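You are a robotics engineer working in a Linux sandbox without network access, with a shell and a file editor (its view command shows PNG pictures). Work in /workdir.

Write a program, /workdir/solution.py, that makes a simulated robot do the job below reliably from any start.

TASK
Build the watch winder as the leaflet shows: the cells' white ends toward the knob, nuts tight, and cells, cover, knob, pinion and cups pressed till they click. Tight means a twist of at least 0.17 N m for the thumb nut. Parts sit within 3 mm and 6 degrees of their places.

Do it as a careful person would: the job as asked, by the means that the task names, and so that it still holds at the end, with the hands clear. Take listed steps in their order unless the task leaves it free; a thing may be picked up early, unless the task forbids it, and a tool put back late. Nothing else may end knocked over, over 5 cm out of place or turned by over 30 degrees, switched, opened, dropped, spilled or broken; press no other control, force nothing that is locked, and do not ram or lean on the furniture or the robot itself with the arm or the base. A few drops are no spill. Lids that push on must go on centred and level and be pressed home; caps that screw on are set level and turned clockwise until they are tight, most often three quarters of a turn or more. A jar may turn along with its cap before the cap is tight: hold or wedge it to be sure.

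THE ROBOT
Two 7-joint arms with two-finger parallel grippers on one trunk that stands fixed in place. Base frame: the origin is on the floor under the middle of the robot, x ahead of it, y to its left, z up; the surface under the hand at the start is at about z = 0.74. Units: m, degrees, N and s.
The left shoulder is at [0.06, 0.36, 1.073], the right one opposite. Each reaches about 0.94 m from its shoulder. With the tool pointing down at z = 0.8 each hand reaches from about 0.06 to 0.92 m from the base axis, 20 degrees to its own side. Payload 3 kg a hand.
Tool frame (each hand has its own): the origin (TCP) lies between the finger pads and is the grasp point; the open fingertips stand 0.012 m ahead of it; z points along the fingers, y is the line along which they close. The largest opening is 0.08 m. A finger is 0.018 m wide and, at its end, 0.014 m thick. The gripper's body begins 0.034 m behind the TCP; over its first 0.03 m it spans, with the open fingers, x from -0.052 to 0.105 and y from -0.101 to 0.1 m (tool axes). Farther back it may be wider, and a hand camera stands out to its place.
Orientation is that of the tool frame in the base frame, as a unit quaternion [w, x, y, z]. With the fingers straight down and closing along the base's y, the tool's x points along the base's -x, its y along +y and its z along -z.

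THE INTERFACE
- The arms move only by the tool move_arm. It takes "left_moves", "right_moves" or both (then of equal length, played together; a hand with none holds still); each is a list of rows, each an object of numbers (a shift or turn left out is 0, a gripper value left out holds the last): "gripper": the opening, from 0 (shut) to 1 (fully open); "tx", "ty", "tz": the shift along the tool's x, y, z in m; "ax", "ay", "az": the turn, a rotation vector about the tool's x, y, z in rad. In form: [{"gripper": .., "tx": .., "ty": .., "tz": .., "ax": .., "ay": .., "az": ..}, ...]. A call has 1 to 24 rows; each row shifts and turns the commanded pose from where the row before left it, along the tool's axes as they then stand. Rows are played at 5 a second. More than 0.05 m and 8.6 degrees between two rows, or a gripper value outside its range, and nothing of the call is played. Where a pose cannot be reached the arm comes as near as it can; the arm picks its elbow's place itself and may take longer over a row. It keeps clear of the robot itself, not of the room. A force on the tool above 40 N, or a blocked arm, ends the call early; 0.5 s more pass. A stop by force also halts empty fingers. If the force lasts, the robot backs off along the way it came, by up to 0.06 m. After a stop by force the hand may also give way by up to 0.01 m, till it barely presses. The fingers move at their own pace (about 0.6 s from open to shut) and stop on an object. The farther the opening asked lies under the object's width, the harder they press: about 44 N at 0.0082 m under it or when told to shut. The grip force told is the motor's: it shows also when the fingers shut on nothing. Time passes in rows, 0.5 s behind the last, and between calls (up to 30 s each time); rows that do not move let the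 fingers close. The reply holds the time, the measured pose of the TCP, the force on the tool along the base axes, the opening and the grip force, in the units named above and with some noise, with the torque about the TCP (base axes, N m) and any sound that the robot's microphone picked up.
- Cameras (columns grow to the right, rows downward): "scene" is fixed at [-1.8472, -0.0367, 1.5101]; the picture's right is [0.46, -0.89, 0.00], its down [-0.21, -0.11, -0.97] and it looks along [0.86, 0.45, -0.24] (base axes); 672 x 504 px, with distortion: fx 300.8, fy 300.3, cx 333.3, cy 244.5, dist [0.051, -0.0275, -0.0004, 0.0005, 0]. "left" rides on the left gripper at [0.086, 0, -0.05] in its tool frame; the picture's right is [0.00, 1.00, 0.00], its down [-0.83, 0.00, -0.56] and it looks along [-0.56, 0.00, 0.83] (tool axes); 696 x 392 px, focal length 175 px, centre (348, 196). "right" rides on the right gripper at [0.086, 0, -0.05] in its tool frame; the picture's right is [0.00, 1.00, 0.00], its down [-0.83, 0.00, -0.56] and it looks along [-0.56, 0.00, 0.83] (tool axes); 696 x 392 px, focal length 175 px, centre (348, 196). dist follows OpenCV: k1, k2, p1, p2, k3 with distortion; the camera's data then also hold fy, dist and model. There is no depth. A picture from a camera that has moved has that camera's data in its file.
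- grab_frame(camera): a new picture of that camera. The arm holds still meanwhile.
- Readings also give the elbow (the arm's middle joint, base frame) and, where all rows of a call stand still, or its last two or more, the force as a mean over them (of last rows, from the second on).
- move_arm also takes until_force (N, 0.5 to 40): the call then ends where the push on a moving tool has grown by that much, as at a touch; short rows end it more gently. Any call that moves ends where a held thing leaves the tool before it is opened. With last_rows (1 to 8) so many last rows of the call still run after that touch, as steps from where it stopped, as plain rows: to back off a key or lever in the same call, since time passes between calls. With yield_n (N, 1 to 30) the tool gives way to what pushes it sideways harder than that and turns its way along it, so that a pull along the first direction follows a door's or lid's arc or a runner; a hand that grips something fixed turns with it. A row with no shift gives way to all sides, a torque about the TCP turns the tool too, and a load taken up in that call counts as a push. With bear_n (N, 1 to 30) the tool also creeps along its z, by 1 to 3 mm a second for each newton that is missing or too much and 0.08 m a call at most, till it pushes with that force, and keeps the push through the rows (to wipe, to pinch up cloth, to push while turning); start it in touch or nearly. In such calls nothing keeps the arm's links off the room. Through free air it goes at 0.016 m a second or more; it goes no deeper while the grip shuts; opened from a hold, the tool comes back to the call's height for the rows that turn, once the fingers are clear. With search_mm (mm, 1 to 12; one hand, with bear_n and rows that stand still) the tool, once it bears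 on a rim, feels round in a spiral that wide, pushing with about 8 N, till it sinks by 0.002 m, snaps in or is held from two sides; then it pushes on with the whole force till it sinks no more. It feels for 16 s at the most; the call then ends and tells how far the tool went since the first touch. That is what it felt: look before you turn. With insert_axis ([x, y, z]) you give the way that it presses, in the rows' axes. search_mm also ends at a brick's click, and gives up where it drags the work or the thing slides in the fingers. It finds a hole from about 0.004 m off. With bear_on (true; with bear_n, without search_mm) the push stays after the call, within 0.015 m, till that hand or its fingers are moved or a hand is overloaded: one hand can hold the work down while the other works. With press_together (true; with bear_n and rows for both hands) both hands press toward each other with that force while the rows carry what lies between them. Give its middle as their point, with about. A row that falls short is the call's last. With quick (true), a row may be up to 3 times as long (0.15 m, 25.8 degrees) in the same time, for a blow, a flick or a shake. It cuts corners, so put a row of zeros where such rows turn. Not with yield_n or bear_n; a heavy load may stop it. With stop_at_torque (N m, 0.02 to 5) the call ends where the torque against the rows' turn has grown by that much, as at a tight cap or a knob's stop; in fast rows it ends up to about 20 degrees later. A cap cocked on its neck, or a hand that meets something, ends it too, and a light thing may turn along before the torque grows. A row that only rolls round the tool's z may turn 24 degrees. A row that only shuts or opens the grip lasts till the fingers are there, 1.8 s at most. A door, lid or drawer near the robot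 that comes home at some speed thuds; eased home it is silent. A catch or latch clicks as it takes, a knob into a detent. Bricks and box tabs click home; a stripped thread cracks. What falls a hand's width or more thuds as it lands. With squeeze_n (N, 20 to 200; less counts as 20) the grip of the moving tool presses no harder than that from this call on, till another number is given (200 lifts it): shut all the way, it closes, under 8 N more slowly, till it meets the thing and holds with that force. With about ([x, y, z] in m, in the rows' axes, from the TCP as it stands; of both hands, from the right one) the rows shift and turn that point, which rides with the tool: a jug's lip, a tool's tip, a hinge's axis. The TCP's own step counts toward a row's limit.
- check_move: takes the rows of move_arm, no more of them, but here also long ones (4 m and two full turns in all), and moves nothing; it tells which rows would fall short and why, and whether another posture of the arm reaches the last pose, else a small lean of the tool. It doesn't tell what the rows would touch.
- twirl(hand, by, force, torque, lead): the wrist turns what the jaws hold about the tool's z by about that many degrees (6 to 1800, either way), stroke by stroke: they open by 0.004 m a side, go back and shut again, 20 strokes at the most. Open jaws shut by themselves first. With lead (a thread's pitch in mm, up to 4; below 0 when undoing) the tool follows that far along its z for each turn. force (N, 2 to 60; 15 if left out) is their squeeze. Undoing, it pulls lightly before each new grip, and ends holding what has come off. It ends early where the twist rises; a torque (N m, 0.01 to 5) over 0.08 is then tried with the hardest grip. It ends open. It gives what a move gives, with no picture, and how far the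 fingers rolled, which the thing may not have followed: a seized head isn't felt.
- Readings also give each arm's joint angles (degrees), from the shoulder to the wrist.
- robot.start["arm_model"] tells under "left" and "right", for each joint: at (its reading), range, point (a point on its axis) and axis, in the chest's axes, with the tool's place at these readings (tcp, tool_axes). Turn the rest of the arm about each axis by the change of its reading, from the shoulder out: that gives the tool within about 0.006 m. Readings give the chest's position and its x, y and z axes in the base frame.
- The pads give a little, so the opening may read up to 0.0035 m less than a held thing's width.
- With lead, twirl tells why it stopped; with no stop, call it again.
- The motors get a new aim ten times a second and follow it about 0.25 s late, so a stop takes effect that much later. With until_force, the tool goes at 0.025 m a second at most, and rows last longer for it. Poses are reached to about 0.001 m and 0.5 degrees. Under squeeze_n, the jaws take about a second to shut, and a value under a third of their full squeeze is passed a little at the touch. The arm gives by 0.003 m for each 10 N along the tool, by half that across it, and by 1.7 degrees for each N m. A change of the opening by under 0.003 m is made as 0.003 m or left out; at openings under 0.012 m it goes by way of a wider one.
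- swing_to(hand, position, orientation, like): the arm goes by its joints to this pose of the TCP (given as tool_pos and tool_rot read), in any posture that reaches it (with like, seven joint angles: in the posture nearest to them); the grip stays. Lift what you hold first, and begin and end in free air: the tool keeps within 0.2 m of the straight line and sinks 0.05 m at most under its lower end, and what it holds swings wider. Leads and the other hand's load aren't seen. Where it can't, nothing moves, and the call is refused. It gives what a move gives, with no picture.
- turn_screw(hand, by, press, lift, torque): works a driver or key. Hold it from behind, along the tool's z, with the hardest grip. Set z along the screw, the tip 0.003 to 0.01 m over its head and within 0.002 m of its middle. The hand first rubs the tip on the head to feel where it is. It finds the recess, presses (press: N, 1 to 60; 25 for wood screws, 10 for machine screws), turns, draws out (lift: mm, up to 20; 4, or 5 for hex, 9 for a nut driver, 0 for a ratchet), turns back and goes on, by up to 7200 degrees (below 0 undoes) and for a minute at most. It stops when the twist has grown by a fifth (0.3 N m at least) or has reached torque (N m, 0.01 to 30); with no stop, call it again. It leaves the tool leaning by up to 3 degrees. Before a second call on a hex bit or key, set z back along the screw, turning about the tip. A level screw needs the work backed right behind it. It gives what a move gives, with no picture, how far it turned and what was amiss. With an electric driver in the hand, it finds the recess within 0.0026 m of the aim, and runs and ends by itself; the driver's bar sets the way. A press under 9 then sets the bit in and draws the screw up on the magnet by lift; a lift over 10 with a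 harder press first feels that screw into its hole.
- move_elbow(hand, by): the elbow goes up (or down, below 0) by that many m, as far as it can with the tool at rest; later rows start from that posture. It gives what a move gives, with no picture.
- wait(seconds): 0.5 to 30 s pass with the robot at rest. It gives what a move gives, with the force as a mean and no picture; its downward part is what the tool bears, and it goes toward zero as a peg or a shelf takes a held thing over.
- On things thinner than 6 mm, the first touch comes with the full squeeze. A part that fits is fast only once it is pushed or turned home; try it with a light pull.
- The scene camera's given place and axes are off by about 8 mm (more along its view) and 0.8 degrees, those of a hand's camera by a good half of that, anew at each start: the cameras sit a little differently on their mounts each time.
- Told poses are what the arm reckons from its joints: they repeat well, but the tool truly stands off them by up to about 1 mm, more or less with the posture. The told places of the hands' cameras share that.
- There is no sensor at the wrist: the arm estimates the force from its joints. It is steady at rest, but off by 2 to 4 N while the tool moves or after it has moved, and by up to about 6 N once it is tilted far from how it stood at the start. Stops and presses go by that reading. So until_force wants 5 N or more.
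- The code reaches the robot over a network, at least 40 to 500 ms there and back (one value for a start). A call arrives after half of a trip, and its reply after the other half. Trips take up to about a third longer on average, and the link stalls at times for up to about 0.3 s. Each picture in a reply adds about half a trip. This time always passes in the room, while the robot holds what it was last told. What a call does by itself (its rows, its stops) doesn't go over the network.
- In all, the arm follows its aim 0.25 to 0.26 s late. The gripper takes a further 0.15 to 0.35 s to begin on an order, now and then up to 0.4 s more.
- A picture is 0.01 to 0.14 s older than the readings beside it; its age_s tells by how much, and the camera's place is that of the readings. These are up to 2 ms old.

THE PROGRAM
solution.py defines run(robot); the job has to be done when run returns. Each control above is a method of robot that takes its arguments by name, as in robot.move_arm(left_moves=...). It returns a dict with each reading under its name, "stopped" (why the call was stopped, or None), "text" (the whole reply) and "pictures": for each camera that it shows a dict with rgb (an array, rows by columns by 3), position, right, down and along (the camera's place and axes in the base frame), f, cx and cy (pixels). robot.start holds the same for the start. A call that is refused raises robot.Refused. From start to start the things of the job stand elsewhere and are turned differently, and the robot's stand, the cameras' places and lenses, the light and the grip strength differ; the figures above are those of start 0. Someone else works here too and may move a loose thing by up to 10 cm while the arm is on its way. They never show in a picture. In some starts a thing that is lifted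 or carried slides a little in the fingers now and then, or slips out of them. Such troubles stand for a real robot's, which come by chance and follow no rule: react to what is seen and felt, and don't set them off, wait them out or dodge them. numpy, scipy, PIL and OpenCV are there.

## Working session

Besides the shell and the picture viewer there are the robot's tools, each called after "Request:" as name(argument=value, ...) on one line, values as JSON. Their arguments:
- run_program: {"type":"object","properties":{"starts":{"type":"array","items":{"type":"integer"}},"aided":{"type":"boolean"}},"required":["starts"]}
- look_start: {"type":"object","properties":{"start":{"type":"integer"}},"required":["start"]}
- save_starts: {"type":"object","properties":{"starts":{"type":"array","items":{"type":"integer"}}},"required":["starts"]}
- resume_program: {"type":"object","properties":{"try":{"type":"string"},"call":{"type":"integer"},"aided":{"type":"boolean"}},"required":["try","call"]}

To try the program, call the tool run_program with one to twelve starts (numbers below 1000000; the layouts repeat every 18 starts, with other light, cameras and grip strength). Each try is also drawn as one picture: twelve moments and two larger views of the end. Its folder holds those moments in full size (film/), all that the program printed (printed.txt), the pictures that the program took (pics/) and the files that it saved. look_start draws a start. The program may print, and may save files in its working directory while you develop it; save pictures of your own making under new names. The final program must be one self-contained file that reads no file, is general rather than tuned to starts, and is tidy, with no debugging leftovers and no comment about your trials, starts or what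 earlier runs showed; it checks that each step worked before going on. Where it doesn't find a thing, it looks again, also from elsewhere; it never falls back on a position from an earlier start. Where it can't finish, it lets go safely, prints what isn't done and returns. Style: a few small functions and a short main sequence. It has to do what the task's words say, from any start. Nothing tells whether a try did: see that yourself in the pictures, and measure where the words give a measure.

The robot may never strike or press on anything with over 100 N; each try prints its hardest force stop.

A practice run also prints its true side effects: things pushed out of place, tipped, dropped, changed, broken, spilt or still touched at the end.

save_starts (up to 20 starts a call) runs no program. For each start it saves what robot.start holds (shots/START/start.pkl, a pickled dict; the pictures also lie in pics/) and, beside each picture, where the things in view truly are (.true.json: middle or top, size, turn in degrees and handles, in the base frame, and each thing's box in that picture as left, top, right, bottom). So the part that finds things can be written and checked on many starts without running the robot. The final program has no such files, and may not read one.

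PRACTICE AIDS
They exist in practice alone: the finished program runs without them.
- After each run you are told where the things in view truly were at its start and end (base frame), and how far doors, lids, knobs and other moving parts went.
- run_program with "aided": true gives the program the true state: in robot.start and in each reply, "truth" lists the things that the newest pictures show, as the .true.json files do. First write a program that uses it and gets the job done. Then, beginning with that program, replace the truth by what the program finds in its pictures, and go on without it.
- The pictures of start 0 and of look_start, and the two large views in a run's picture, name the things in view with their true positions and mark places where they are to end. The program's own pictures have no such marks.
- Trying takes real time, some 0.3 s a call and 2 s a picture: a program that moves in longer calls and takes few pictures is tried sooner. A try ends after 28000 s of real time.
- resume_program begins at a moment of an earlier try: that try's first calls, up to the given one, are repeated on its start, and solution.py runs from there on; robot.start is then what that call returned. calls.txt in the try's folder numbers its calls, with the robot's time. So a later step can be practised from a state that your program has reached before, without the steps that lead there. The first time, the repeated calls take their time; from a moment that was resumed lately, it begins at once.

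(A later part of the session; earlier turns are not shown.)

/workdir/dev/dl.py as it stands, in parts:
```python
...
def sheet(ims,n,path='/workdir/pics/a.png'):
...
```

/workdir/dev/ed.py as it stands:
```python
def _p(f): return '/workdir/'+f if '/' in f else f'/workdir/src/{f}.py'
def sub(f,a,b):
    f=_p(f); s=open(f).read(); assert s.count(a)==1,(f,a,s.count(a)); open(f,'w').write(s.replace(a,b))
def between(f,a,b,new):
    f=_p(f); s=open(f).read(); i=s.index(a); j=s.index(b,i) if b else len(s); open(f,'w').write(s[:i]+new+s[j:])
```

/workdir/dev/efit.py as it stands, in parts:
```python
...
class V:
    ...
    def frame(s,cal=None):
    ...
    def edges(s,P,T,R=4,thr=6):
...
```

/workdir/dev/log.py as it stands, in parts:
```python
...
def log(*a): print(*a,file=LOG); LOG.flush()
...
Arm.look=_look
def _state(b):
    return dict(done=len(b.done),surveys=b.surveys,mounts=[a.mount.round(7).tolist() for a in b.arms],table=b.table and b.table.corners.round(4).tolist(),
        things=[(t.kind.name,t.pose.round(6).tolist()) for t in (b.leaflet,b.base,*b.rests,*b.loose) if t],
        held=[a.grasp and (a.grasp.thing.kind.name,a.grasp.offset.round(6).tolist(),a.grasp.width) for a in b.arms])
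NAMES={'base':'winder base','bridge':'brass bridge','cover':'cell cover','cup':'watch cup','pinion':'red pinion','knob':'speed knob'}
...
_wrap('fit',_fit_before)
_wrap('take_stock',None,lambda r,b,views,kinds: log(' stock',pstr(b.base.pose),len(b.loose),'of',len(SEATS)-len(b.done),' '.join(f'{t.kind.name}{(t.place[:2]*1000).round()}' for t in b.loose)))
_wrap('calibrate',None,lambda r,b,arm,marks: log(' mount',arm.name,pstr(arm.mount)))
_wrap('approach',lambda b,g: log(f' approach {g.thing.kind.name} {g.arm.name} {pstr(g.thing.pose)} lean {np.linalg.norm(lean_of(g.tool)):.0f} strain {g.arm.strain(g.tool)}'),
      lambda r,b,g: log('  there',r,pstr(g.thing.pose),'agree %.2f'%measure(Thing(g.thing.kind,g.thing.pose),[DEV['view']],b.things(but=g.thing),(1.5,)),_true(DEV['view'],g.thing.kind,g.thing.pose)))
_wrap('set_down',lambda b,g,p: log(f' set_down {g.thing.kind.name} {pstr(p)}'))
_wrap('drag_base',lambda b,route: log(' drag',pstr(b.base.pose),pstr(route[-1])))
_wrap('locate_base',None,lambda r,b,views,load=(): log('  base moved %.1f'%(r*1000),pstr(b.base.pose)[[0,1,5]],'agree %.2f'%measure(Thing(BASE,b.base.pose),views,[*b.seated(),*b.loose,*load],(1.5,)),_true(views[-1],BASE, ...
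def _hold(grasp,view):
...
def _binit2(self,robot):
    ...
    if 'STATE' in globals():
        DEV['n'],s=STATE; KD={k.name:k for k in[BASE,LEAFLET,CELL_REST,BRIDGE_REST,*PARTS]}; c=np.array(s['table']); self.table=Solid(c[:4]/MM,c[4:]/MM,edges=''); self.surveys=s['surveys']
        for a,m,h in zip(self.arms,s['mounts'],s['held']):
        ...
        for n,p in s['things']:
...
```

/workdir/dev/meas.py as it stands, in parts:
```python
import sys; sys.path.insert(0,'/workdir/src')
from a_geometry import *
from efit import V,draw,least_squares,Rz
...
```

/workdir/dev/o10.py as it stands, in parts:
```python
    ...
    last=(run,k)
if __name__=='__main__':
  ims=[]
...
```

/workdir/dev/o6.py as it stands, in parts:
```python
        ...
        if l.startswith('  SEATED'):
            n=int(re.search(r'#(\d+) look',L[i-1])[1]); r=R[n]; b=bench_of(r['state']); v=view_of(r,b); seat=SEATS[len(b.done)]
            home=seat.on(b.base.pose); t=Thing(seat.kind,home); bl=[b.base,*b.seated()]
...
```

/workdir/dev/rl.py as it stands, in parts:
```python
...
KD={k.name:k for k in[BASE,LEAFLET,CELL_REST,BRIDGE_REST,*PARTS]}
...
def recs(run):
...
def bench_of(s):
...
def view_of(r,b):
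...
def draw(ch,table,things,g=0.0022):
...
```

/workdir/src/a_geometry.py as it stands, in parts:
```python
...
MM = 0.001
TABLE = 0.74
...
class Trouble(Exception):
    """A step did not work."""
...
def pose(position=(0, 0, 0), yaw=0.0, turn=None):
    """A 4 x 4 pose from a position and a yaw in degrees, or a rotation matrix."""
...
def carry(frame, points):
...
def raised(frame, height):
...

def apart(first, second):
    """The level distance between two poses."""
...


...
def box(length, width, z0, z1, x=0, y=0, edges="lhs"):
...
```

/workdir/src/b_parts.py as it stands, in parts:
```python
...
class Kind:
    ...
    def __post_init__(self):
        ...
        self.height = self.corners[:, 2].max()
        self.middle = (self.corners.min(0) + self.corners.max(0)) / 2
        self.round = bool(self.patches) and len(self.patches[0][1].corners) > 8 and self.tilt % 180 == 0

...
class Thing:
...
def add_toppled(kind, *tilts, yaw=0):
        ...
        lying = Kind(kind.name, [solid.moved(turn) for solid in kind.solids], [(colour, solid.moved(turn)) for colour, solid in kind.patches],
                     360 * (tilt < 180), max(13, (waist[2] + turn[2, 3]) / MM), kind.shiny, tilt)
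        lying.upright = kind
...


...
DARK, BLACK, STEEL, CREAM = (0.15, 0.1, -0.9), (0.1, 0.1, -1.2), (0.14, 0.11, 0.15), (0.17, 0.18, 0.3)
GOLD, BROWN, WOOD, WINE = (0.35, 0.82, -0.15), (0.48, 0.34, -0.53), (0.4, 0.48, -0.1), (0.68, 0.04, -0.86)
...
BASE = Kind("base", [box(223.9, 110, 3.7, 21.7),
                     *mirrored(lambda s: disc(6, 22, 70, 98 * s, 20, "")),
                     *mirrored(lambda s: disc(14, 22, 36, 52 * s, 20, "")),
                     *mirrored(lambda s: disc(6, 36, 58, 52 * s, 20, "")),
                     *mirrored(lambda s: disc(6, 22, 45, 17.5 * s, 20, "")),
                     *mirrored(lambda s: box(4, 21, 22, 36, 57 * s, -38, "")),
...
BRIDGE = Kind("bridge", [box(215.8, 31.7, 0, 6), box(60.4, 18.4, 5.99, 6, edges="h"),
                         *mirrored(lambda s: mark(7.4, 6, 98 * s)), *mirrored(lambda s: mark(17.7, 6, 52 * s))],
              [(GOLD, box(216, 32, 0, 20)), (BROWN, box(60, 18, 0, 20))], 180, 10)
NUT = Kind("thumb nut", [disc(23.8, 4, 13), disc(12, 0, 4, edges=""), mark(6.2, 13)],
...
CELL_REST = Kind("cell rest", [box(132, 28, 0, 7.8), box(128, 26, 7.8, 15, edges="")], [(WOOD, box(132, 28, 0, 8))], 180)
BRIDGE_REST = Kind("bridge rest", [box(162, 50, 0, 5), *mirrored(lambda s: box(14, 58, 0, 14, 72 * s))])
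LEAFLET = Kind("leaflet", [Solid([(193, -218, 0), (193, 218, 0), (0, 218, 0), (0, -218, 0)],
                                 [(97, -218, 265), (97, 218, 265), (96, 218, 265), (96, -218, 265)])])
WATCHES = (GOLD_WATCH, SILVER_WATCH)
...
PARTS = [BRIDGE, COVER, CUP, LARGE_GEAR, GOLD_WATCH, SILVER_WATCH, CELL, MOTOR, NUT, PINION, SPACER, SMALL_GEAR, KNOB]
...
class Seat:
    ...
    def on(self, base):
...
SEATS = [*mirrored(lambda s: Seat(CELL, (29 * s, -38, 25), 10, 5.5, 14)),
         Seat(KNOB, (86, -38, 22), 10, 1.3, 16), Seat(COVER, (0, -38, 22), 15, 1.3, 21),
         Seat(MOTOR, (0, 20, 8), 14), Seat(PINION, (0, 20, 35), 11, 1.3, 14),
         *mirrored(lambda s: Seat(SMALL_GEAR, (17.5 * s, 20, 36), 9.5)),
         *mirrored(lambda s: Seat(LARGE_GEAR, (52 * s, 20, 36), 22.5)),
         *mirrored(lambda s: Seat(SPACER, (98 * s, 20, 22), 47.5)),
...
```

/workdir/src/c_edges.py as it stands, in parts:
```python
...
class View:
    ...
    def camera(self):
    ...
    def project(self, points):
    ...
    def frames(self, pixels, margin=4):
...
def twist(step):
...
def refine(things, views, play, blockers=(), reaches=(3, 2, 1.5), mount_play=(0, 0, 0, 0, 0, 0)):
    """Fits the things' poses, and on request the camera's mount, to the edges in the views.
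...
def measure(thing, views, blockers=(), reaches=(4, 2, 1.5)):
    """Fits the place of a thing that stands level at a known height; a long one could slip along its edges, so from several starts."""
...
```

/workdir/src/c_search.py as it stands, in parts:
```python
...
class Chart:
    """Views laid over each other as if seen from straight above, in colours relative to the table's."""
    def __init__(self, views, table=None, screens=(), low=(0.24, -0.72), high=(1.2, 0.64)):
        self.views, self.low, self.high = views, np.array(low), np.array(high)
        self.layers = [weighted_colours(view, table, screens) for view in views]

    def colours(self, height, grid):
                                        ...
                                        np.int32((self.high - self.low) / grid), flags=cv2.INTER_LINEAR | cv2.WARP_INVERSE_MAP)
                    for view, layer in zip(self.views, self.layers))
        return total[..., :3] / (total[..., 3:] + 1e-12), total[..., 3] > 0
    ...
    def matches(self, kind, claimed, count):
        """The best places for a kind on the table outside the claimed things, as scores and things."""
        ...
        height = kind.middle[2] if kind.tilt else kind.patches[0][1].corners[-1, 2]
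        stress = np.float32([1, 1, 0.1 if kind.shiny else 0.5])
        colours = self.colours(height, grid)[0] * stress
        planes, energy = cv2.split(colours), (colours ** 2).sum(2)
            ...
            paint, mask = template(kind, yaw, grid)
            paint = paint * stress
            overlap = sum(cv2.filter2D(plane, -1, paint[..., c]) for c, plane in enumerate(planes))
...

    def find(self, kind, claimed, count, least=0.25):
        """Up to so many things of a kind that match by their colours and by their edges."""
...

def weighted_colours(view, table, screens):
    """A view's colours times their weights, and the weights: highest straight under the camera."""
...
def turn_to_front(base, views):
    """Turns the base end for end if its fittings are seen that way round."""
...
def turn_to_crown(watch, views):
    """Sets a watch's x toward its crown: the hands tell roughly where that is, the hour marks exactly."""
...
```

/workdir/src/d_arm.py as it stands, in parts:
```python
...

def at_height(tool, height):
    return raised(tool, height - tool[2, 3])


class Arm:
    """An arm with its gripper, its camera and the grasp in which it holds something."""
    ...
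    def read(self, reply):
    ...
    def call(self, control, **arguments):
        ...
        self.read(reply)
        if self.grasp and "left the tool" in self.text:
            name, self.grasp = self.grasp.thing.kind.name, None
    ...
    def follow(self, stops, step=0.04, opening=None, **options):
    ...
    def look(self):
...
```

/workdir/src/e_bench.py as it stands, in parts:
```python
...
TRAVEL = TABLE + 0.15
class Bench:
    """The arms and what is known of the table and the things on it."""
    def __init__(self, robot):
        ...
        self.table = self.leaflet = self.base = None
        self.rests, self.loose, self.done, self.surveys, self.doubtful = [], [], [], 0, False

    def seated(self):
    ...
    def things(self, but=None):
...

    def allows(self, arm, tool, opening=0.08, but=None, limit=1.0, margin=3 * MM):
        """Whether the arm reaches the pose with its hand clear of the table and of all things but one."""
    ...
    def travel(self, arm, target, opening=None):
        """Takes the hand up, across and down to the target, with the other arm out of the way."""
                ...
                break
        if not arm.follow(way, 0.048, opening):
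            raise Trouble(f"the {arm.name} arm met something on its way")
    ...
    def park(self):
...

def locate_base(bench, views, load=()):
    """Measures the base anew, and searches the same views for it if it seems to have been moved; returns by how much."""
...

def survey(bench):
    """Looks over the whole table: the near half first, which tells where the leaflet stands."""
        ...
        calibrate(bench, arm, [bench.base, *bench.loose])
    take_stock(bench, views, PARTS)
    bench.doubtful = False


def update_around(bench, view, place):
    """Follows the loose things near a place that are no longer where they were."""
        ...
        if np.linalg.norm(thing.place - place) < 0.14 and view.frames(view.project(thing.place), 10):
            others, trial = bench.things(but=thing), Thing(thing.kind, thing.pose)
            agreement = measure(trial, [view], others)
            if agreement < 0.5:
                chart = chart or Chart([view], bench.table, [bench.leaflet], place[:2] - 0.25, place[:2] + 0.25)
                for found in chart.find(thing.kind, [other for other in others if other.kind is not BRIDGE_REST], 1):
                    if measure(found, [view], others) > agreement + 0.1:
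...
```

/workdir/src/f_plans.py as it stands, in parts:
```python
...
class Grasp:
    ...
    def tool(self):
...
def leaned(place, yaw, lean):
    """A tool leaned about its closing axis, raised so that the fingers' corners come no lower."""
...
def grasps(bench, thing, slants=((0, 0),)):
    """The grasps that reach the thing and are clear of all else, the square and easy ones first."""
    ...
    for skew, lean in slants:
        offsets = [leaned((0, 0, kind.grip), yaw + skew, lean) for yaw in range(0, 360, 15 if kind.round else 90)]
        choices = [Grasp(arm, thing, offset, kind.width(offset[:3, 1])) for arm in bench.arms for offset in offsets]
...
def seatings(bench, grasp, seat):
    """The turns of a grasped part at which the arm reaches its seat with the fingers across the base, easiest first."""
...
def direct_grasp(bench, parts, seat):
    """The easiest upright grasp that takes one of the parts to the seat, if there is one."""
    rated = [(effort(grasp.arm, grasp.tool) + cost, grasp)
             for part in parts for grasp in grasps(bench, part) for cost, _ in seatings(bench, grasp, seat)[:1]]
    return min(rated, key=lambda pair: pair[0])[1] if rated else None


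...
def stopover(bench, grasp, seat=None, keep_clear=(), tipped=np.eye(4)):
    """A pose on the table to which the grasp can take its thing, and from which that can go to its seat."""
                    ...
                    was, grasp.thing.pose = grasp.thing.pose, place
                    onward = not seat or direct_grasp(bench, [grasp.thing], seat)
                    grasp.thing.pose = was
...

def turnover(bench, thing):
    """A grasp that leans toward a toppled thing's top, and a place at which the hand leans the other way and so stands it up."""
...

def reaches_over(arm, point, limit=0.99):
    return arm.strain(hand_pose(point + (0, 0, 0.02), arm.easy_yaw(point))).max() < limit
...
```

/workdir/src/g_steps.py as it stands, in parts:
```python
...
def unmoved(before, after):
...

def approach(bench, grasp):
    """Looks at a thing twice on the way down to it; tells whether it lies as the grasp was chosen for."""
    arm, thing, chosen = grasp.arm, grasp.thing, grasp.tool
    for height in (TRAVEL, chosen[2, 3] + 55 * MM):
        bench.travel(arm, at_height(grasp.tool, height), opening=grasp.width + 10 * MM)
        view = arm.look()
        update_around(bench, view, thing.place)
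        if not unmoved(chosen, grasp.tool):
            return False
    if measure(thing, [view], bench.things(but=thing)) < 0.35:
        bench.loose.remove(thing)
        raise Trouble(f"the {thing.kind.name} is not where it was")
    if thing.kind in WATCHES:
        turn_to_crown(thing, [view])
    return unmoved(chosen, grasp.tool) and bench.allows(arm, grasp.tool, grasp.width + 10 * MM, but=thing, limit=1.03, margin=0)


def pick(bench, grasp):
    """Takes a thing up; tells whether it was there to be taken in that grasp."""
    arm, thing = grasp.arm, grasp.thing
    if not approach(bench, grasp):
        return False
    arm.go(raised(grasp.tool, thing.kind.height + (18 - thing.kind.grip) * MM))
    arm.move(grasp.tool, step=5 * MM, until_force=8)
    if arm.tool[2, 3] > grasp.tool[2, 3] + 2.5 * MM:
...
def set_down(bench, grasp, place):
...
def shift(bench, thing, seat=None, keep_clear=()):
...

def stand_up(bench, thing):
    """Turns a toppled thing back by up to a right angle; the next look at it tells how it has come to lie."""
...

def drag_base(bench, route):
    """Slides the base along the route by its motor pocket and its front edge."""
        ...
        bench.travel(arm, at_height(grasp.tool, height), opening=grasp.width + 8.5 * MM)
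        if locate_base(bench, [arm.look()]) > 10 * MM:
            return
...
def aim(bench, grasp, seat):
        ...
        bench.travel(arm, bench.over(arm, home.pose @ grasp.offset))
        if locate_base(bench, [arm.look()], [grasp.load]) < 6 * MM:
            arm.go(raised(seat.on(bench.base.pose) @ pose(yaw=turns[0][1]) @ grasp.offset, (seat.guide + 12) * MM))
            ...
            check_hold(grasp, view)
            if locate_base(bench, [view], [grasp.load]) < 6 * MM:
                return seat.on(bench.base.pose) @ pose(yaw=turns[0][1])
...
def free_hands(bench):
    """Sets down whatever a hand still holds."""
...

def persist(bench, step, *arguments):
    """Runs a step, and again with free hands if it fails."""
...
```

View /workdir/pics/a.png

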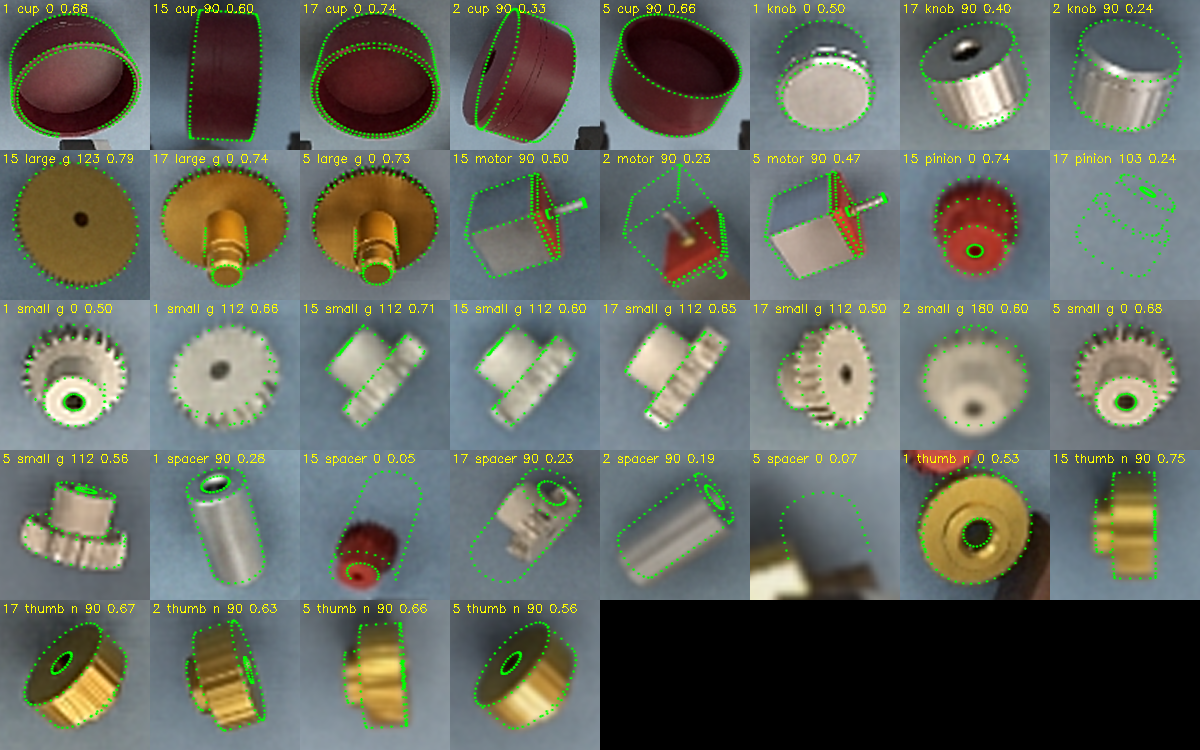

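```bash
cd /workdir/dev && cat > o11.py <<'E'
from o10 import *
def final(run):
    R=recs(run); L=open(f'/workdir/runs/{run}/log.txt').read(); t=L[L.index('FINAL'):]
    ns=[int(x) for x in __import__('re').findall(r'#(\d+) look',t)]; b=bench_of(R[ns[-1]]['state']); return b,[view_of(R[n],b) for n in ns]
if __name__=='__main__':
  ims=[]
  for run in sorted({g[0][0] for g in G}):
    b,V=final(run)
    for g in G:
        r,k,n,p,t=g[-1]
        if r==run and k in('spacer','motor','knob'):
            ch=Chart(V,b.table,[b.leaflet],p[:2]-0.05,p[:2]+0.05); im=draw(ch,None,[],0.0005); im=cv2.resize(im,(200,200))
            cv2.putText(im,f"{run[9:]} {k}",(2,12),0,0.4,(0,255,255)); ims.append((k,im))
            if k=='spacer':
                c=ch.colours(0.008,0.001)[0]; print(run,c[44:56,44:56].mean((0,1)),c[44:56,44:56].std((0,1)),c[:10,:10].mean((0,1)))
  sheet([i for k,i in sorted(ims,key=lambda x:x[0])],5)
E
python3 o11.py
```

```text
027_start1 [0.07 0.07 0.03] [0.05 0.04 0.23] [ 0.51  0.41 -0.77]
027_start15 [0.15 0.11 0.15] [0.02 0.02 0.17] [-0.   -0.    0.01]
027_start17 [ 0.14  0.11 -0.  ] [0.01 0.01 0.19] [-0.01 -0.01 -0.07]
027_start2 [ 0.15  0.1  -0.01] [0.01 0.01 0.09] [ 0.   -0.01  0.07]
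027_start5 [0.11 0.08 0.26] [0.01 0.01 0.27] [-0.01 -0.01  0.11]
```

View /workdir/pics/a.png

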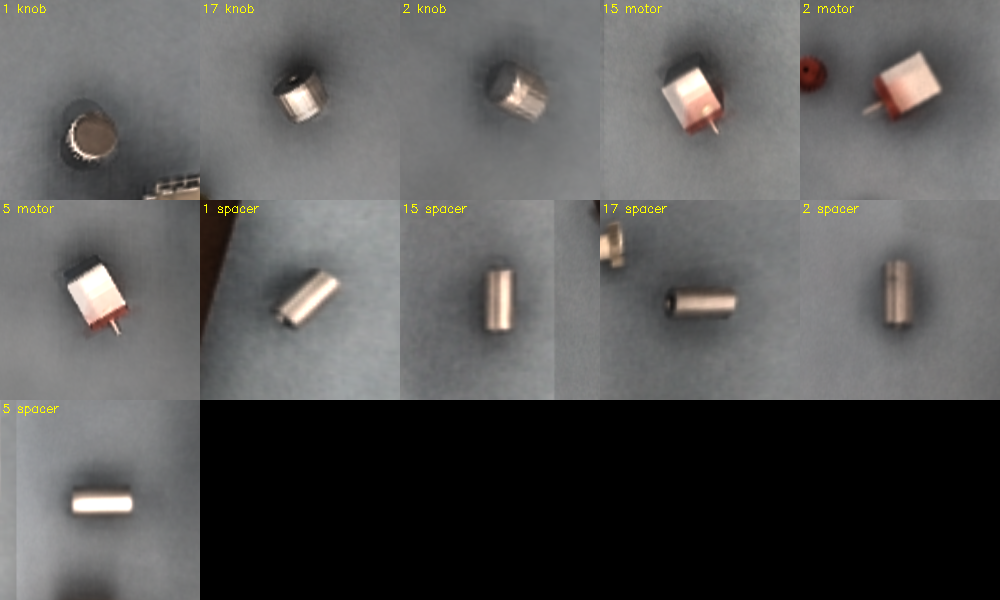

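```bash
cd /workdir/dev && python3 - <<'E'
from ed import *
sub('b_parts',"max(13, (waist[2] + turn[2, 3]) / MM), kind.shiny, tilt)","max(13, (waist[2] + turn[2, 3]) / MM), kind.patches[0][0] == STEEL, tilt)")
sub('b_parts',"(BROWN, box(60, 18, 0, 20))], 180, 10)","(BROWN, box(60, 18, 0, 6))], 180, 11)")
between('c_search','    def find(self, kind','def weighted_colours','''    def nearest(self, thing):
        """The two views of one camera that show a thing best."""
        views = sorted(self.layers, key=lambda view: np.linalg.norm(view.camera[:3, 3] - thing.place)
                       - view.frames(view.project(thing.place), 20))
        return [view for view in views[:2] if view.arm is views[0].arm]

    def find(self, kind, claimed, count, least=0.25):
        """Up to so many things of a kind that match by their colours and by their edges."""
        rated = [(score * measure(thing, self.nearest(thing), reaches=(5, 3, 2, 1.5)), thing)
                 for score, thing in list(self.matches(kind, claimed, count + 4))]
        return [thing for rating, thing in sorted(rated, key=lambda pair: -pair[0])[:count] if rating > least]

    def resemblance(self, thing):
        """How well a thing's shape and colours match those in the views, up to 1."""
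        kind, overlap, energy = thing.kind, 0.0, 1e-9
        for view in self.nearest(thing):
            paint = np.zeros_like(self.layers[view])
            for colour, solid in [*((kind.patches[0][0], solid) for solid in kind.solids), *kind.patches[1:]]:
                cv2.fillConvexPoly(paint, cv2.convexHull(np.int32(view.project(carry(thing.pose, solid.corners)).round())), (*colour, 1))
            near = cv2.dilate(paint[..., 3], np.ones((9, 9))) * self.layers[view][..., 3] > 0
            layer, weight = np.hsplit(self.layers[view][near], [3])
            seen, painted = layer / weight * kind.stress, paint[near][:, :3] * kind.stress
            overlap += (2 * seen * painted * weight).sum()
            energy += ((seen ** 2 + painted ** 2) * weight).sum()
        return max(overlap / energy, 0)

    def find_fallen(self, kind, claimed, guess=None):
        """A list of at most one part that matches a kind in any posture; the upright one and a guess are favoured."""
        trials, ratings = [guess] if guess else [], []
        for posture in kind.upright.postures:
            middle = pose(posture.middle * (1, 1, 0))
            for _, spot in list(self.matches(posture, claimed, 1 if guess else 3)):
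                trials += [Thing(posture, at_height(spot.pose, height) @ middle @ pose(yaw=yaw) @ np.linalg.inv(middle))
                           for height in {TABLE, spot.place[2]} for yaw in range(0, 1 if posture.round else posture.period, 20)]
        for trial in trials:
            play = (4, 4, 0, 0, 0, 0 if trial.kind.round else 10)
            agreement = refine([trial], self.nearest(trial), play, claimed, (8, 5, 3, 2, 1.5))
            ratings.append(agreement * self.resemblance(trial) ** 2 * (1 if trial.kind.tilt else 1.3) * (1.2 if trial is guess else 1))
        return [trials[np.argmax(ratings)]] if max(ratings) > 0.05 else []


''')
sub('c_search','''        self.views, self.low, self.high = views, np.array(low), np.array(high)
        self.layers = [weighted_colours(view, table, screens) for view in views]''','''        self.low, self.high = np.array(low), np.array(high)
        self.layers = {view: weighted_colours(view, table, screens) for view in views}''')
sub('c_search',"for view, layer in zip(self.views, self.layers))","for view, layer in self.layers.items())")
sub('c_search','''        stress = np.float32([1, 1, 0.1 if kind.shiny else 0.5])
        colours = self.colours(height, grid)[0] * stress''','''        colours = self.colours(height, grid)[0] * kind.stress''')
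sub('c_search',"paint = paint * stress","paint = paint * kind.stress")
sub('b_parts','''        self.middle = (''','''        self.stress = np.float32([1, 1, 0.1 if self.shiny else 0.5])
        self.middle = (''')
# at_height belongs with the poses
sub('d_arm','''def at_height(tool, height):
    return raised(tool, height - tool[2, 3])


''','')
sub('a_geometry','''def apart(first''','''def at_height(frame, height):
    return raised(frame, height - frame[2, 3])


def apart(first''')
sub('d_arm','''if self.grasp and "left the tool" in self.text:''','''if self.grasp and ("left the tool" in self.text or self.opening < 3 * MM):''')

sub('e_bench','''self.rests, self.loose, self.done, self.surveys, self.doubtful = [], [], [], 0, False''','''self.rests, self.loose, self.done, self.surveys = [], [], [], 0''')
sub('e_bench','''    def allows(self, arm''','''    def parts(self, kind):
        return [thing for thing in self.loose if thing.kind.upright is kind]

    def claimed(self, but=None):
        """The things that leave no room for another one."""
        return [thing for thing in self.things(but) if thing.kind is not BRIDGE_REST]

    def chart(self, views, around):
        return Chart(views, self.table, [self.leaflet, *(arm.grasp.load for arm in self.arms if arm.grasp)], *around)

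    def allows(self, arm''')
sub('e_bench','''    def chart(self, views, around):
        return Chart(views, self.table, [self.leaflet, *(arm.grasp.load for arm in self.arms if arm.grasp)], *around)
''','''    def loads(self):
        return [arm.grasp.load for arm in self.arms if arm.grasp]

    def chart(self, views, *bounds):
        return Chart(views, self.table, [self.leaflet, *self.loads()], *bounds)
''')
sub('e_bench','''        if not arm.follow(way, 0.048, opening):''','''        if not arm.follow(way, 0.022 if arm.grasp else 0.048, opening):''')
between('e_bench','def locate_base','def survey','''def locate_base(bench, views):
    """Measures the base anew, and searches the same views for it if it seems to have been moved; returns by how much."""
    trials = [Thing(BASE, bench.base.pose)]
    ratings = [measure(trials[0], views, [*bench.seated(), *bench.loose, *bench.loads()])]
    if ratings[0] < 0.6:
        for found in bench.chart(views).find(BASE, [bench.leaflet], 1, least=0.08):
            trials.append(Thing(BASE, found.pose @ pose(yaw=180 * (found.pose[:3, 0] @ bench.base.pose[:3, 0] < 0))))
            ratings.append(measure(trials[1], views, bench.loads()) - 0.05)
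    if max(ratings) < 0.35:
        raise Trouble("the base is not where it was")
    before, bench.base.pose = bench.base.pose, trials[np.argmax(ratings)].pose
    return apart(before, bench.base.pose)


def take_stock(bench, views, kinds):
    """Finds the base, the rests and the parts that are still to be fitted, large things first."""
    chart = bench.chart(views)
    if bench.done:
        locate_base(bench, views)
    else:
        found = chart.find(BASE, [bench.leaflet], 1, least=0.08)
        if not found:
            raise Trouble("the base is not to be seen")
        bench.base = found[0]
        turn_to_front(bench.base, views)
    bench.loose = [thing for thing in bench.loose if measure(thing, chart.nearest(thing)) > 0.5]
    bench.rests = [rest for rest in bench.rests if rest.kind is BRIDGE_REST] + chart.find(CELL_REST, [bench.leaflet, bench.base], 1)
    for kind in kinds:
        missing = sum(seat.kind is kind for seat in SEATS[len(bench.done):]) - len(bench.parts(kind))
        if missing and bench.surveys == 1:
            bench.loose += chart.find(kind, bench.claimed(), missing)
        for _ in range(missing * (bench.surveys > 1)):
            bench.loose += chart.find_fallen(kind, bench.claimed())
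    if not any(rest.kind is BRIDGE_REST for rest in bench.rests):
        bench.rests += [Thing(BRIDGE_REST, at_height(bridge.pose, TABLE)) for bridge in bench.parts(BRIDGE)]


''')
sub('e_bench','''    take_stock(bench, views, PARTS)
    bench.doubtful = False
''','''    take_stock(bench, views, PARTS)
''')
sub('e_bench','''            others, trial = bench.things(but=thing), Thing(thing.kind, thing.pose)''','''            others, trial = [*bench.things(but=thing), *bench.loads()], Thing(thing.kind, thing.pose)''')
sub('e_bench','''chart = chart or Chart([view], bench.table, [bench.leaflet], place[:2] - 0.25, place[:2] + 0.25)
                for found in chart.find(thing.kind, [other for other in others if other.kind is not BRIDGE_REST], 1):''','''chart = chart or bench.chart([view], place[:2] - 0.25, place[:2] + 0.25)
                for found in chart.find(thing.kind, bench.claimed(but=thing), 1):''')

sub('f_plans','''        offsets = [leaned((0, 0, kind.grip), yaw + skew, lean) for yaw in range(0, 360, 15 if kind.round else 90)]''','''        yaws = (90, 270) if kind.tilt else range(0, 360, 15 if kind.round else 90)
        offsets = [leaned((0, 0, kind.grip), yaw + skew, lean) for yaw in yaws]''')
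sub('f_plans','''             for part in parts for grasp in grasps(bench, part) for cost, _ in seatings(bench, grasp, seat)[:1]]
    return min(rated, key=lambda pair: pair[0])[1] if rated else None
''','''             for part in parts if not part.kind.tilt for grasp in grasps(bench, part) for cost, _ in seatings(bench, grasp, seat)[:1]]
    return min(rated, key=lambda pair: pair[0])[1] if rated else None


def turning_grasps(bench, thing):
    """The grasps that lean toward a toppled thing's top."""
    return [grasp for grasp in grasps(bench, thing, [(0, lean) for lean in (-33, 48, -20, 35)]) if grasp.offset[1, 2] > 0]
''')
sub('f_plans','''onward = not seat or direct_grasp(bench, [grasp.thing], seat)''','''onward = not seat or (turning_grasps(bench, grasp.thing) if kind.tilt else direct_grasp(bench, [grasp.thing], seat))''')
between('f_plans','def turnover','def reaches_over','''def turnover(bench, grasp):
    """A pose on the table at which the hand leans as far as it can the other way, and so stands its toppled thing up."""
    turn = np.arcsin(grasp.offset[1, 2]) + np.radians(48 if grasp.offset[1, 0] < 0 else 33)
    tipped = twist((0, 0, 0, -turn, 0, 0))
    lowest = min(carry(tipped, grasp.thing.kind.corners)[:, 2].min(), (tipped @ grasp.offset)[2, 3] - 20 * MM)
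    return stopover(bench, grasp, tipped=raised(tipped, -lowest))


''')
between('g_steps','def approach','def pick','''def approach(bench, grasp):
    """Looks at a thing twice on the way down to it; tells whether it lies as the grasp was chosen for."""
    arm, thing, chosen, views = grasp.arm, grasp.thing, grasp.tool, []
    for height in (TRAVEL, chosen[2, 3] + 55 * MM):
        bench.travel(arm, at_height(grasp.tool, height), opening=grasp.width + 10 * MM)
        views.append(arm.look())
        update_around(bench, views[-1], thing.place)
        if not unmoved(chosen, grasp.tool):
            return False
    if bench.surveys > 1:
        chart = bench.chart(views, thing.place[:2] - 0.05, thing.place[:2] + 0.05)
        for found in chart.find_fallen(thing.kind, bench.claimed(but=thing), thing):
            if found is not thing:
                thing.kind, thing.pose = found.kind, found.pose
                return False
    if measure(thing, views[-1:], bench.things(but=thing)) < 0.3:
        bench.loose.remove(thing)
        raise Trouble(f"the {thing.kind.name} is not where it was")
    if thing.kind in WATCHES:
        turn_to_crown(thing, views[-1:])
    return unmoved(chosen, grasp.tool) and bench.allows(arm, grasp.tool, grasp.width + 10 * MM, but=thing, limit=1.03, margin=0)


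''')
between('g_steps','def stand_up','def drag_base','''def stand_up(bench, thing, seat):
    """Turns a toppled thing back by up to a right angle; the next look at it tells how it has come to lie."""
    for grasp in turning_grasps(bench, thing):
        place = turnover(bench, grasp)
        if place is not None:
            if pick(bench, grasp):
                set_down(bench, grasp, place)
                thing.kind, thing.pose = thing.kind.upright, at_height(pose(carry(place, thing.kind.middle)), TABLE)
            return
    shift(bench, thing, seat)


def take(bench, seat):
    """Takes up a part in a grasp that brings it to its seat, by way of other places if need be."""
    for _ in range(12):
        parts = bench.parts(seat.kind)
        if not parts:
            raise Trouble(f"the {seat.kind.name} is not to be seen")
        grasp = direct_grasp(bench, parts, seat)
        if not grasp:
            part = min(parts, key=lambda part: apart(part.pose, seat.on(bench.base.pose)))
            (stand_up if part.kind.tilt else shift)(bench, part, seat)
        elif pick(bench, grasp):
            return grasp
    raise Trouble(f"the {seat.kind.name} could not be taken up")


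''')
sub('g_steps',"locate_base(bench, [arm.look()], [grasp.load])","locate_base(bench, [arm.look()])")
sub('g_steps',"locate_base(bench, [view], [grasp.load])","locate_base(bench, [view])")
between('g_steps','def persist','zzzz' and None,'''def persist(bench, step, *arguments, attempts=8):
    """Runs a step; if it fails, again with free hands and after a new look round."""
    for attempt in range(attempts):
        try:
            if attempt or not bench.surveys:
                free_hands(bench)
                survey(bench)
            return step(bench, *arguments)
        except Trouble as trouble:
            print(f"Attempt {attempt + 1}: {trouble}.")
    raise Trouble("the attempts are used up")


def run(robot):
    bench = Bench(robot)
    try:
        persist(bench, bring_base_in_reach)
        for seat in SEATS:
            persist(bench, fit, seat)
        print("The watch winder is built.")
    except Trouble as trouble:
        print(f"Stopped: {trouble}. Not fitted: {', '.join(seat.kind.name for seat in SEATS[len(bench.done):])}.")
    try:
        free_hands(bench)
        bench.park()
    except Trouble as trouble:
        print(f"The arms are not parked: {trouble}.")
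''')
# dev tools
sub('dev/log.py',"things=[(t.kind.name,t.pose","things=[(_kn(t.kind),t.pose")
sub('dev/log.py',"held=[a.grasp and (a.grasp.thing.kind.name,","held=[a.grasp and (_kn(a.grasp.thing.kind),")
sub('dev/log.py',"def _state(b):","def _kn(k): return k.name+(f'#{k.upright.postures.index(k)}' if k.tilt else '')\ndef _state(b):")
sub('dev/log.py',"KD={k.name:k for k in[BASE,LEAFLET,CELL_REST,BRIDGE_REST,*PARTS]}","KD={_kn(k):k for u in[BASE,LEAFLET,CELL_REST,BRIDGE_REST,*PARTS] for k in u.postures}")
sub('dev/rl.py',"KD={k.name:k for k in[BASE,LEAFLET,CELL_REST,BRIDGE_REST,*PARTS]}","KD={k.name+(f'#{i}' if i else ''):k for u in[BASE,LEAFLET,CELL_REST,BRIDGE_REST,*PARTS] for i,k in enumerate(u.postures)}")
sub('dev/log.py',"f'{t.kind.name}{(t.place","f'{_kn(t.kind)}{(t.place")
sub('dev/log.py',"f' approach {g.thing.kind.name} ","f' approach {_kn(g.thing.kind)} ")
sub('dev/log.py',"log('  there',r,pstr","log('  there',r,_kn(g.thing.kind),pstr")
sub('dev/log.py',"lambda r,b,views,load=(): log('  base moved","lambda r,b,views: log('  base moved")
sub('dev/log.py',"*b.loose,*load],(1.5,))","*b.loose,*b.loads()],(1.5,))")
E
cat > o12.py <<'E'
from o11 import *
import re
for run in sorted({g[0][0] for g in G}):
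    b,V=final(run); ch=b.chart(V)
    for g in G:
        r,k,n,p,t=g[-1]
        if r==run and 'watch' not in k and p[0]<0.8:
            th=min(b.parts(KD[k]),key=lambda x:np.linalg.norm(x.place-p)); t0=time.time()
            f=ch.find_fallen(KD[k],b.claimed(but=th))
            print(run[9:],k,t and t['tilt'],'keep %.2f'%measure(Thing(th.kind,th.pose),ch.nearest(th)),[(x.kind.tilt,((carry(x.pose,x.kind.middle)-p)[:2]*1000).round(),round(measure(x,ch.nearest(x)),2),round(ch.resemblance(x),2)) for x in f],f'{time.time()-t0:.1f}s')
E
python3 o12.py 2>&1 | sed 's/np.float..//g; s/array//'
```

```text
1 knob [] keep 0.82 [(0, ([-4., 19.]), (0.83), (0.69))] 5.5s
1 small gear 0 keep 0.60 [(0, ([-0., -0.]), (0.92), (0.69))] 4.2s
1 spacer 90 keep 0.31 [(90, ([ 4., -0.]), (0.72), (0.6))] 4.0s
1 thumb nut [] keep 0.05 [(0, ([-6., 58.]), (0.76), (0.67))] 3.8s
1 cup [] keep 0.06 [(0, ([-25.,  32.]), (0.87), (0.91))] 6.7s
1 small gear 111 keep 0.38 [(112, ([ 0., -1.]), (0.67), (0.76))] 4.0s
15 motor 90 keep 0.93 [(90, ([0., 0.]), (0.75), (0.51))] 9.7s
15 pinion 0 keep 0.80 [(0, ([-1., -0.]), (0.8), (0.84))] 2.9s
15 small gear 115 keep 0.45 [(112, ([-0., -1.]), (0.73), (0.6))] 3.1s
15 large gear 122 keep 0.27 [(123, ([-4.,  4.]), (0.89), (0.91))] 4.8s
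15 spacer 90 keep 0.30 [(90, ([-2., -0.]), (0.72), (0.78))] 3.1s
15 thumb nut 90 keep 0.00 [(90, ([-0., -0.]), (0.77), (0.72))] 3.2s
15 cup [] keep 0.09 [(90, ([-4., -2.]), (0.67), (0.93))] 6.3s
15 small gear 112 keep 0.42 [(112, ([-0., -0.]), (0.75), (0.78))] 3.7s
17 knob [] keep 0.49 [(90, ([ 1., -3.]), (0.82), (0.7))] 4.3s
17 pinion 100 keep 0.37 [(103, ([0., 0.]), (0.73), (0.89))] 3.0s
17 small gear 112 keep 0.35 [(112, ([ 1., -0.]), (0.78), (0.67))] 2.4s
17 large gear 0 keep 0.85 [(0, ([0., 0.]), (0.84), (0.81))] 3.2s
17 spacer 90 keep 0.29 [(90, ([1., 0.]), (0.81), (0.74))] 2.7s
17 thumb nut 90 keep 0.00 [(90, ([-1.,  1.]), (0.79), (0.8))] 2.3s
17 cup [] keep 0.23 [(0, ([11.,  3.]), (0.78), (0.87))] 4.5s
17 small gear 115 keep 0.50 [(112, ([-1.,  1.]), (0.82), (0.64))] 3.5s
2 knob [] keep 0.30 [(90, ([130., 140.]), (0.44), (0.71))] 4.0s
2 motor 90 keep 0.17 [(90, ([ 0., -1.]), (0.5), (0.55))] 10.5s
2 small gear 0 keep 0.69 [(0, ([-3., -1.]), (0.67), (0.88))] 4.1s
2 spacer 90 keep 0.24 [(90, ([ 1., -3.]), (0.57), (0.82))] 4.5s
2 thumb nut 90 keep 0.46 [(90, ([ 3., -1.]), (0.58), (0.73))] 4.7s
2 cup 90 keep 0.12 [(90, ([1., 1.]), (0.55), (0.92))] 6.4s
5 motor 90 keep 0.82 [(90, ([-0., -0.]), (0.82), (0.45))] 8.9s
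5 small gear 0 keep 0.92 [(0, ([ 0., -1.]), (0.92), (0.59))] 3.9s
5 large gear 0 keep 0.87 [(0, ([ 1., -0.]), (0.87), (0.87))] 5.5s
5 spacer 90 keep 0.42 [(90, ([ 1., -0.]), (0.53), (0.77))] 3.3s
5 thumb nut [] keep 0.69 [(90, ([ 96., -33.]), (0.89), (0.77))] 3.1s
5 cup 90 keep 0.13 [(90, ([0., 0.]), (0.72), (0.86))] 7.2s
5 small gear 112 keep 0.46 [(112, ([-0., -2.]), (0.73), (0.65))] 4.5s
5 thumb nut 90 keep 0.69 [(90, ([0., 0.]), (0.89), (0.77))] 4.7s
```

```bash
cd /workdir; for d in runs/02[2-5]_*; do echo "$(basename $d) $(grep -E '^FIT|base moved|^ drag' $d/log.txt | awk '/^FIT/{f=$2;next} /drag/{print "drag";next} $3>2.5{print f":"$3}' | tr '\n' ' ') | $(grep -E '^FIT|there False|not where|did not close|met something' $d/log.txt | awk '/^FIT/{f=$2$3;next}{print f":"$1$2$3}' | uniq | head -8| tr '\n' ' ')"; done; grep -h 'passed its limit' runs/025_*/log.txt | sed -E 's/ j \[[^]]*\]//' | cut -c1-150 | head -30
```

```text
022_start13  | 
022_start7  | 
023_start13  | 
023_start7  | 
024_start1  | 3cover:thereFalse[761.5 
024_start16 drag  | 
024_start2  | 1cell:!fit:thefingers 
024_start5  | 1cell:!fit:thefingers 12bridge:thereFalse[491.7 17gold:thereFalse[ 18silver:thereFalse[ 
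025_start0 drag  | 12bridge:!fit:thefingers 
025_start10  | 1cell:thereFalse[490.3 3cover:!fit:thefingers 
025_start11  | 1cell:thereFalse[ 15cup:!locate_base:thebase 15cup:!fit:thebase 15cup:!locate_base:thebase 15cup:!fit:thebase 15cup:!locate_base:thebase 15cup:!fit:thebase 15cup:!locate_base:thebase 
025_start12  | 1cell:thereFalse[650.9 
025_start13 drag  | 15cup:thereFalse[ 17gold:thereFalse[ 18silver:thereFalse[ 
025_start14 10:2.6  | 1cell:thereFalse[ 
025_start3  | 0cell:thereFalse[ 1cell:thereFalse[684. 5pinion:!approach:thepinion 5pinion:!fit:thepinion 17gold:thereFalse[ 18silver:thereFalse[ 
025_start4 drag  | 4motor:thereFalse[722.5 4motor:thereFalse[717.1 4motor:thereFalse[725.9 17gold:thereFalse[ 18silver:thereFalse[ 
025_start6  | 15cup:!locate_base:thebase 15cup:!fit:thebase 17gold:thereFalse[ 18silver:thereFalse[ 
025_start7 drag :5.2  | 2knob:thereFalse[ 2knob:thereFalse[556.1 
025_start8  | 7small:thereFalse[729.4 7small:thereFalse[730. 7small:!fit:thefingers 
025_start9 drag  | 17gold:thereFalse[ 18silver:thereFalse[ 
    #283 397.5 r 1 [684.7 -69.7 800.6] yaw 94.9 lean 0.5 F [-2, -4, 7] w 23.4 g 34.6 stops so far: 1, the hardest at 47 N | stopped in row 1 (right ha
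    #315 445.5 r 1 [685.9 -68.9 804.3] yaw 95.2 lean 0.5 F [-2, -5, 7] w 23.1 g 35.2 stops so far: 2, the hardest at 47 N | stopped in row 1 (right ha
    #351 498.0 r 12{'until_force': 6} [684.8 -69.6 797. ] yaw 95.1 lean 0.3 F [-2, -3, 8] w 23.4 g 34.8 stops so far: 3, the hardest at 47 N | stopped
    #382 545.2 r 1 [686.7 -69.6 804.1] yaw 95.1 lean 0.5 F [-2, -3, 6] w 23.1 g 35.2 stops so far: 4, the hardest at 47 N | stopped in row 1 (right ha
    #414 594.3 r 1 [685.5 -69.2 804.2] yaw 94.9 lean 0.8 F [-2, -4, 6] w 23.1 g 34.7 stops so far: 5, the hardest at 47 N | stopped in row 1 (right ha
    #138 286.6 l 4 [677.   36.2 773.9] yaw -73.0 lean 0.0 F [1, -1, 2] w 19.9 g 0.2 stops so far: 1, the hardest at 40 N | stopped in row 2 (left hand
    #80 146.4 l 14{'bear_n': 28} [674.6 -25.4 778.2] yaw -87.4 lean 0.1 F [-2, 0, 0] w 12.8 g 41.4 head pan, tilt: [-3.7, 39.4] | heard: snap | stops 
    #132 207.4 l 14{'bear_n': 28} [671.9  31.9 778.3] yaw -87.2 lean 0.1 F [-3, 0, 0] w 12.8 g 41.3 head pan, tilt: [-3.7, 39.4] | heard: snap | stops
    #242 359.6 l 10{'until_force': 6} [601.1 379.9 773.1] yaw -30.0 lean 0.1 F [0, 0, 1] w 23.0 g 41.5 head pan, tilt: [-3.7, 39.4] | stops so far: 3,
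    #164 257.3 r 4 [ 730.3 -103.6  774.3] yaw -173.2 lean 0.3 F [0, 1, 0] w 20.1 g 0.4 head pan, tilt: [-1.5, 46.7] | stops so far: 1, the hardest at 
    #86 183.8 l 4 [639.6 -49.3 774.3] yaw -89.4 lean 0.1 F [0, 1, 4] w 19.7 g 0.1 head pan, tilt: [-1.4, 47.1] | stops so far: 1, the hardest at 40 N 
    #115 225.6 l 14{'bear_n': 28} [638.8   9.8 777.3] yaw -89.1 lean 0.2 F [0, 1, 0] w 12.9 g 28.5 head pan, tilt: [-1.4, 47.1] | heard: snap | stops 
    #78 142.7 r 14{'bear_n': 28} [ 527.2 -155.   777.4] yaw 85.7 lean 0.3 F [-4, 0, 2] w 12.9 g 31.1 heard: snap | stops so far: 1, the hardest at 53 
    #101 179.2 l 4 [ 575.9 -208.9  774. ] yaw -91.8 lean 0.3 F [2, -1, 2] w 20.0 g 0.0 stops so far: 1, the hardest at 40 N | stopped in row 2 (left h
    #184 285.1 r 20{'bear_n': 30} [ 574.2 -267.1  790. ] yaw 88.5 lean 0.3 F [-1, 1, -1] w 0.0 g 0.0 heard: snap | stops so far: 2, the hardest at 40 
```

```bash
cd /workdir && grep -B7 -A3 -E '#86 183.8' runs/025_start4/log.txt | sed -E 's/ j \[[^]]*\]//; s/head pan[^|]*\|//' | cut -c1-400; grep -A1 -E '#78 142.7|#184 285.1' runs/025_start*/log.txt | sed -E 's/ j \[[^]]*\]//' | cut -c1-500
```

```text
runs/025_start8/log.txt:    #78 142.7 r 14{'bear_n': 28} [ 527.2 -155.   777.4] yaw 85.7 lean 0.3 F [-4, 0, 2] w 12.9 g 31.1 heard: snap | stops so far: 1, the hardest at 53 N | stopped in row 8 (right hand): the force on the tool passed its limit at 53 N (the readings are from after the stop); the commanded pose is now the measured one
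runs/025_start8/log.txt-  bear(28, 14) h -1.6 off [-0.5  1.1] click True
--
runs/025_start9/log.txt:    #184 285.1 r 20{'bear_n': 30} [ 574.2 -267.1  790. ] yaw 88.5 lean 0.3 F [-1, 1, -1] w 0.0 g 0.0 heard: snap | stops so far: 2, the hardest at 40 N | stopped in row 4 (right hand): the force on the tool passed its limit at 40 N (the readings are from after the stop); the commanded pose is now the measured one
runs/025_start9/log.txt-  bear(30, 20) h 0.0 off [-0.3  0.6] click True
```

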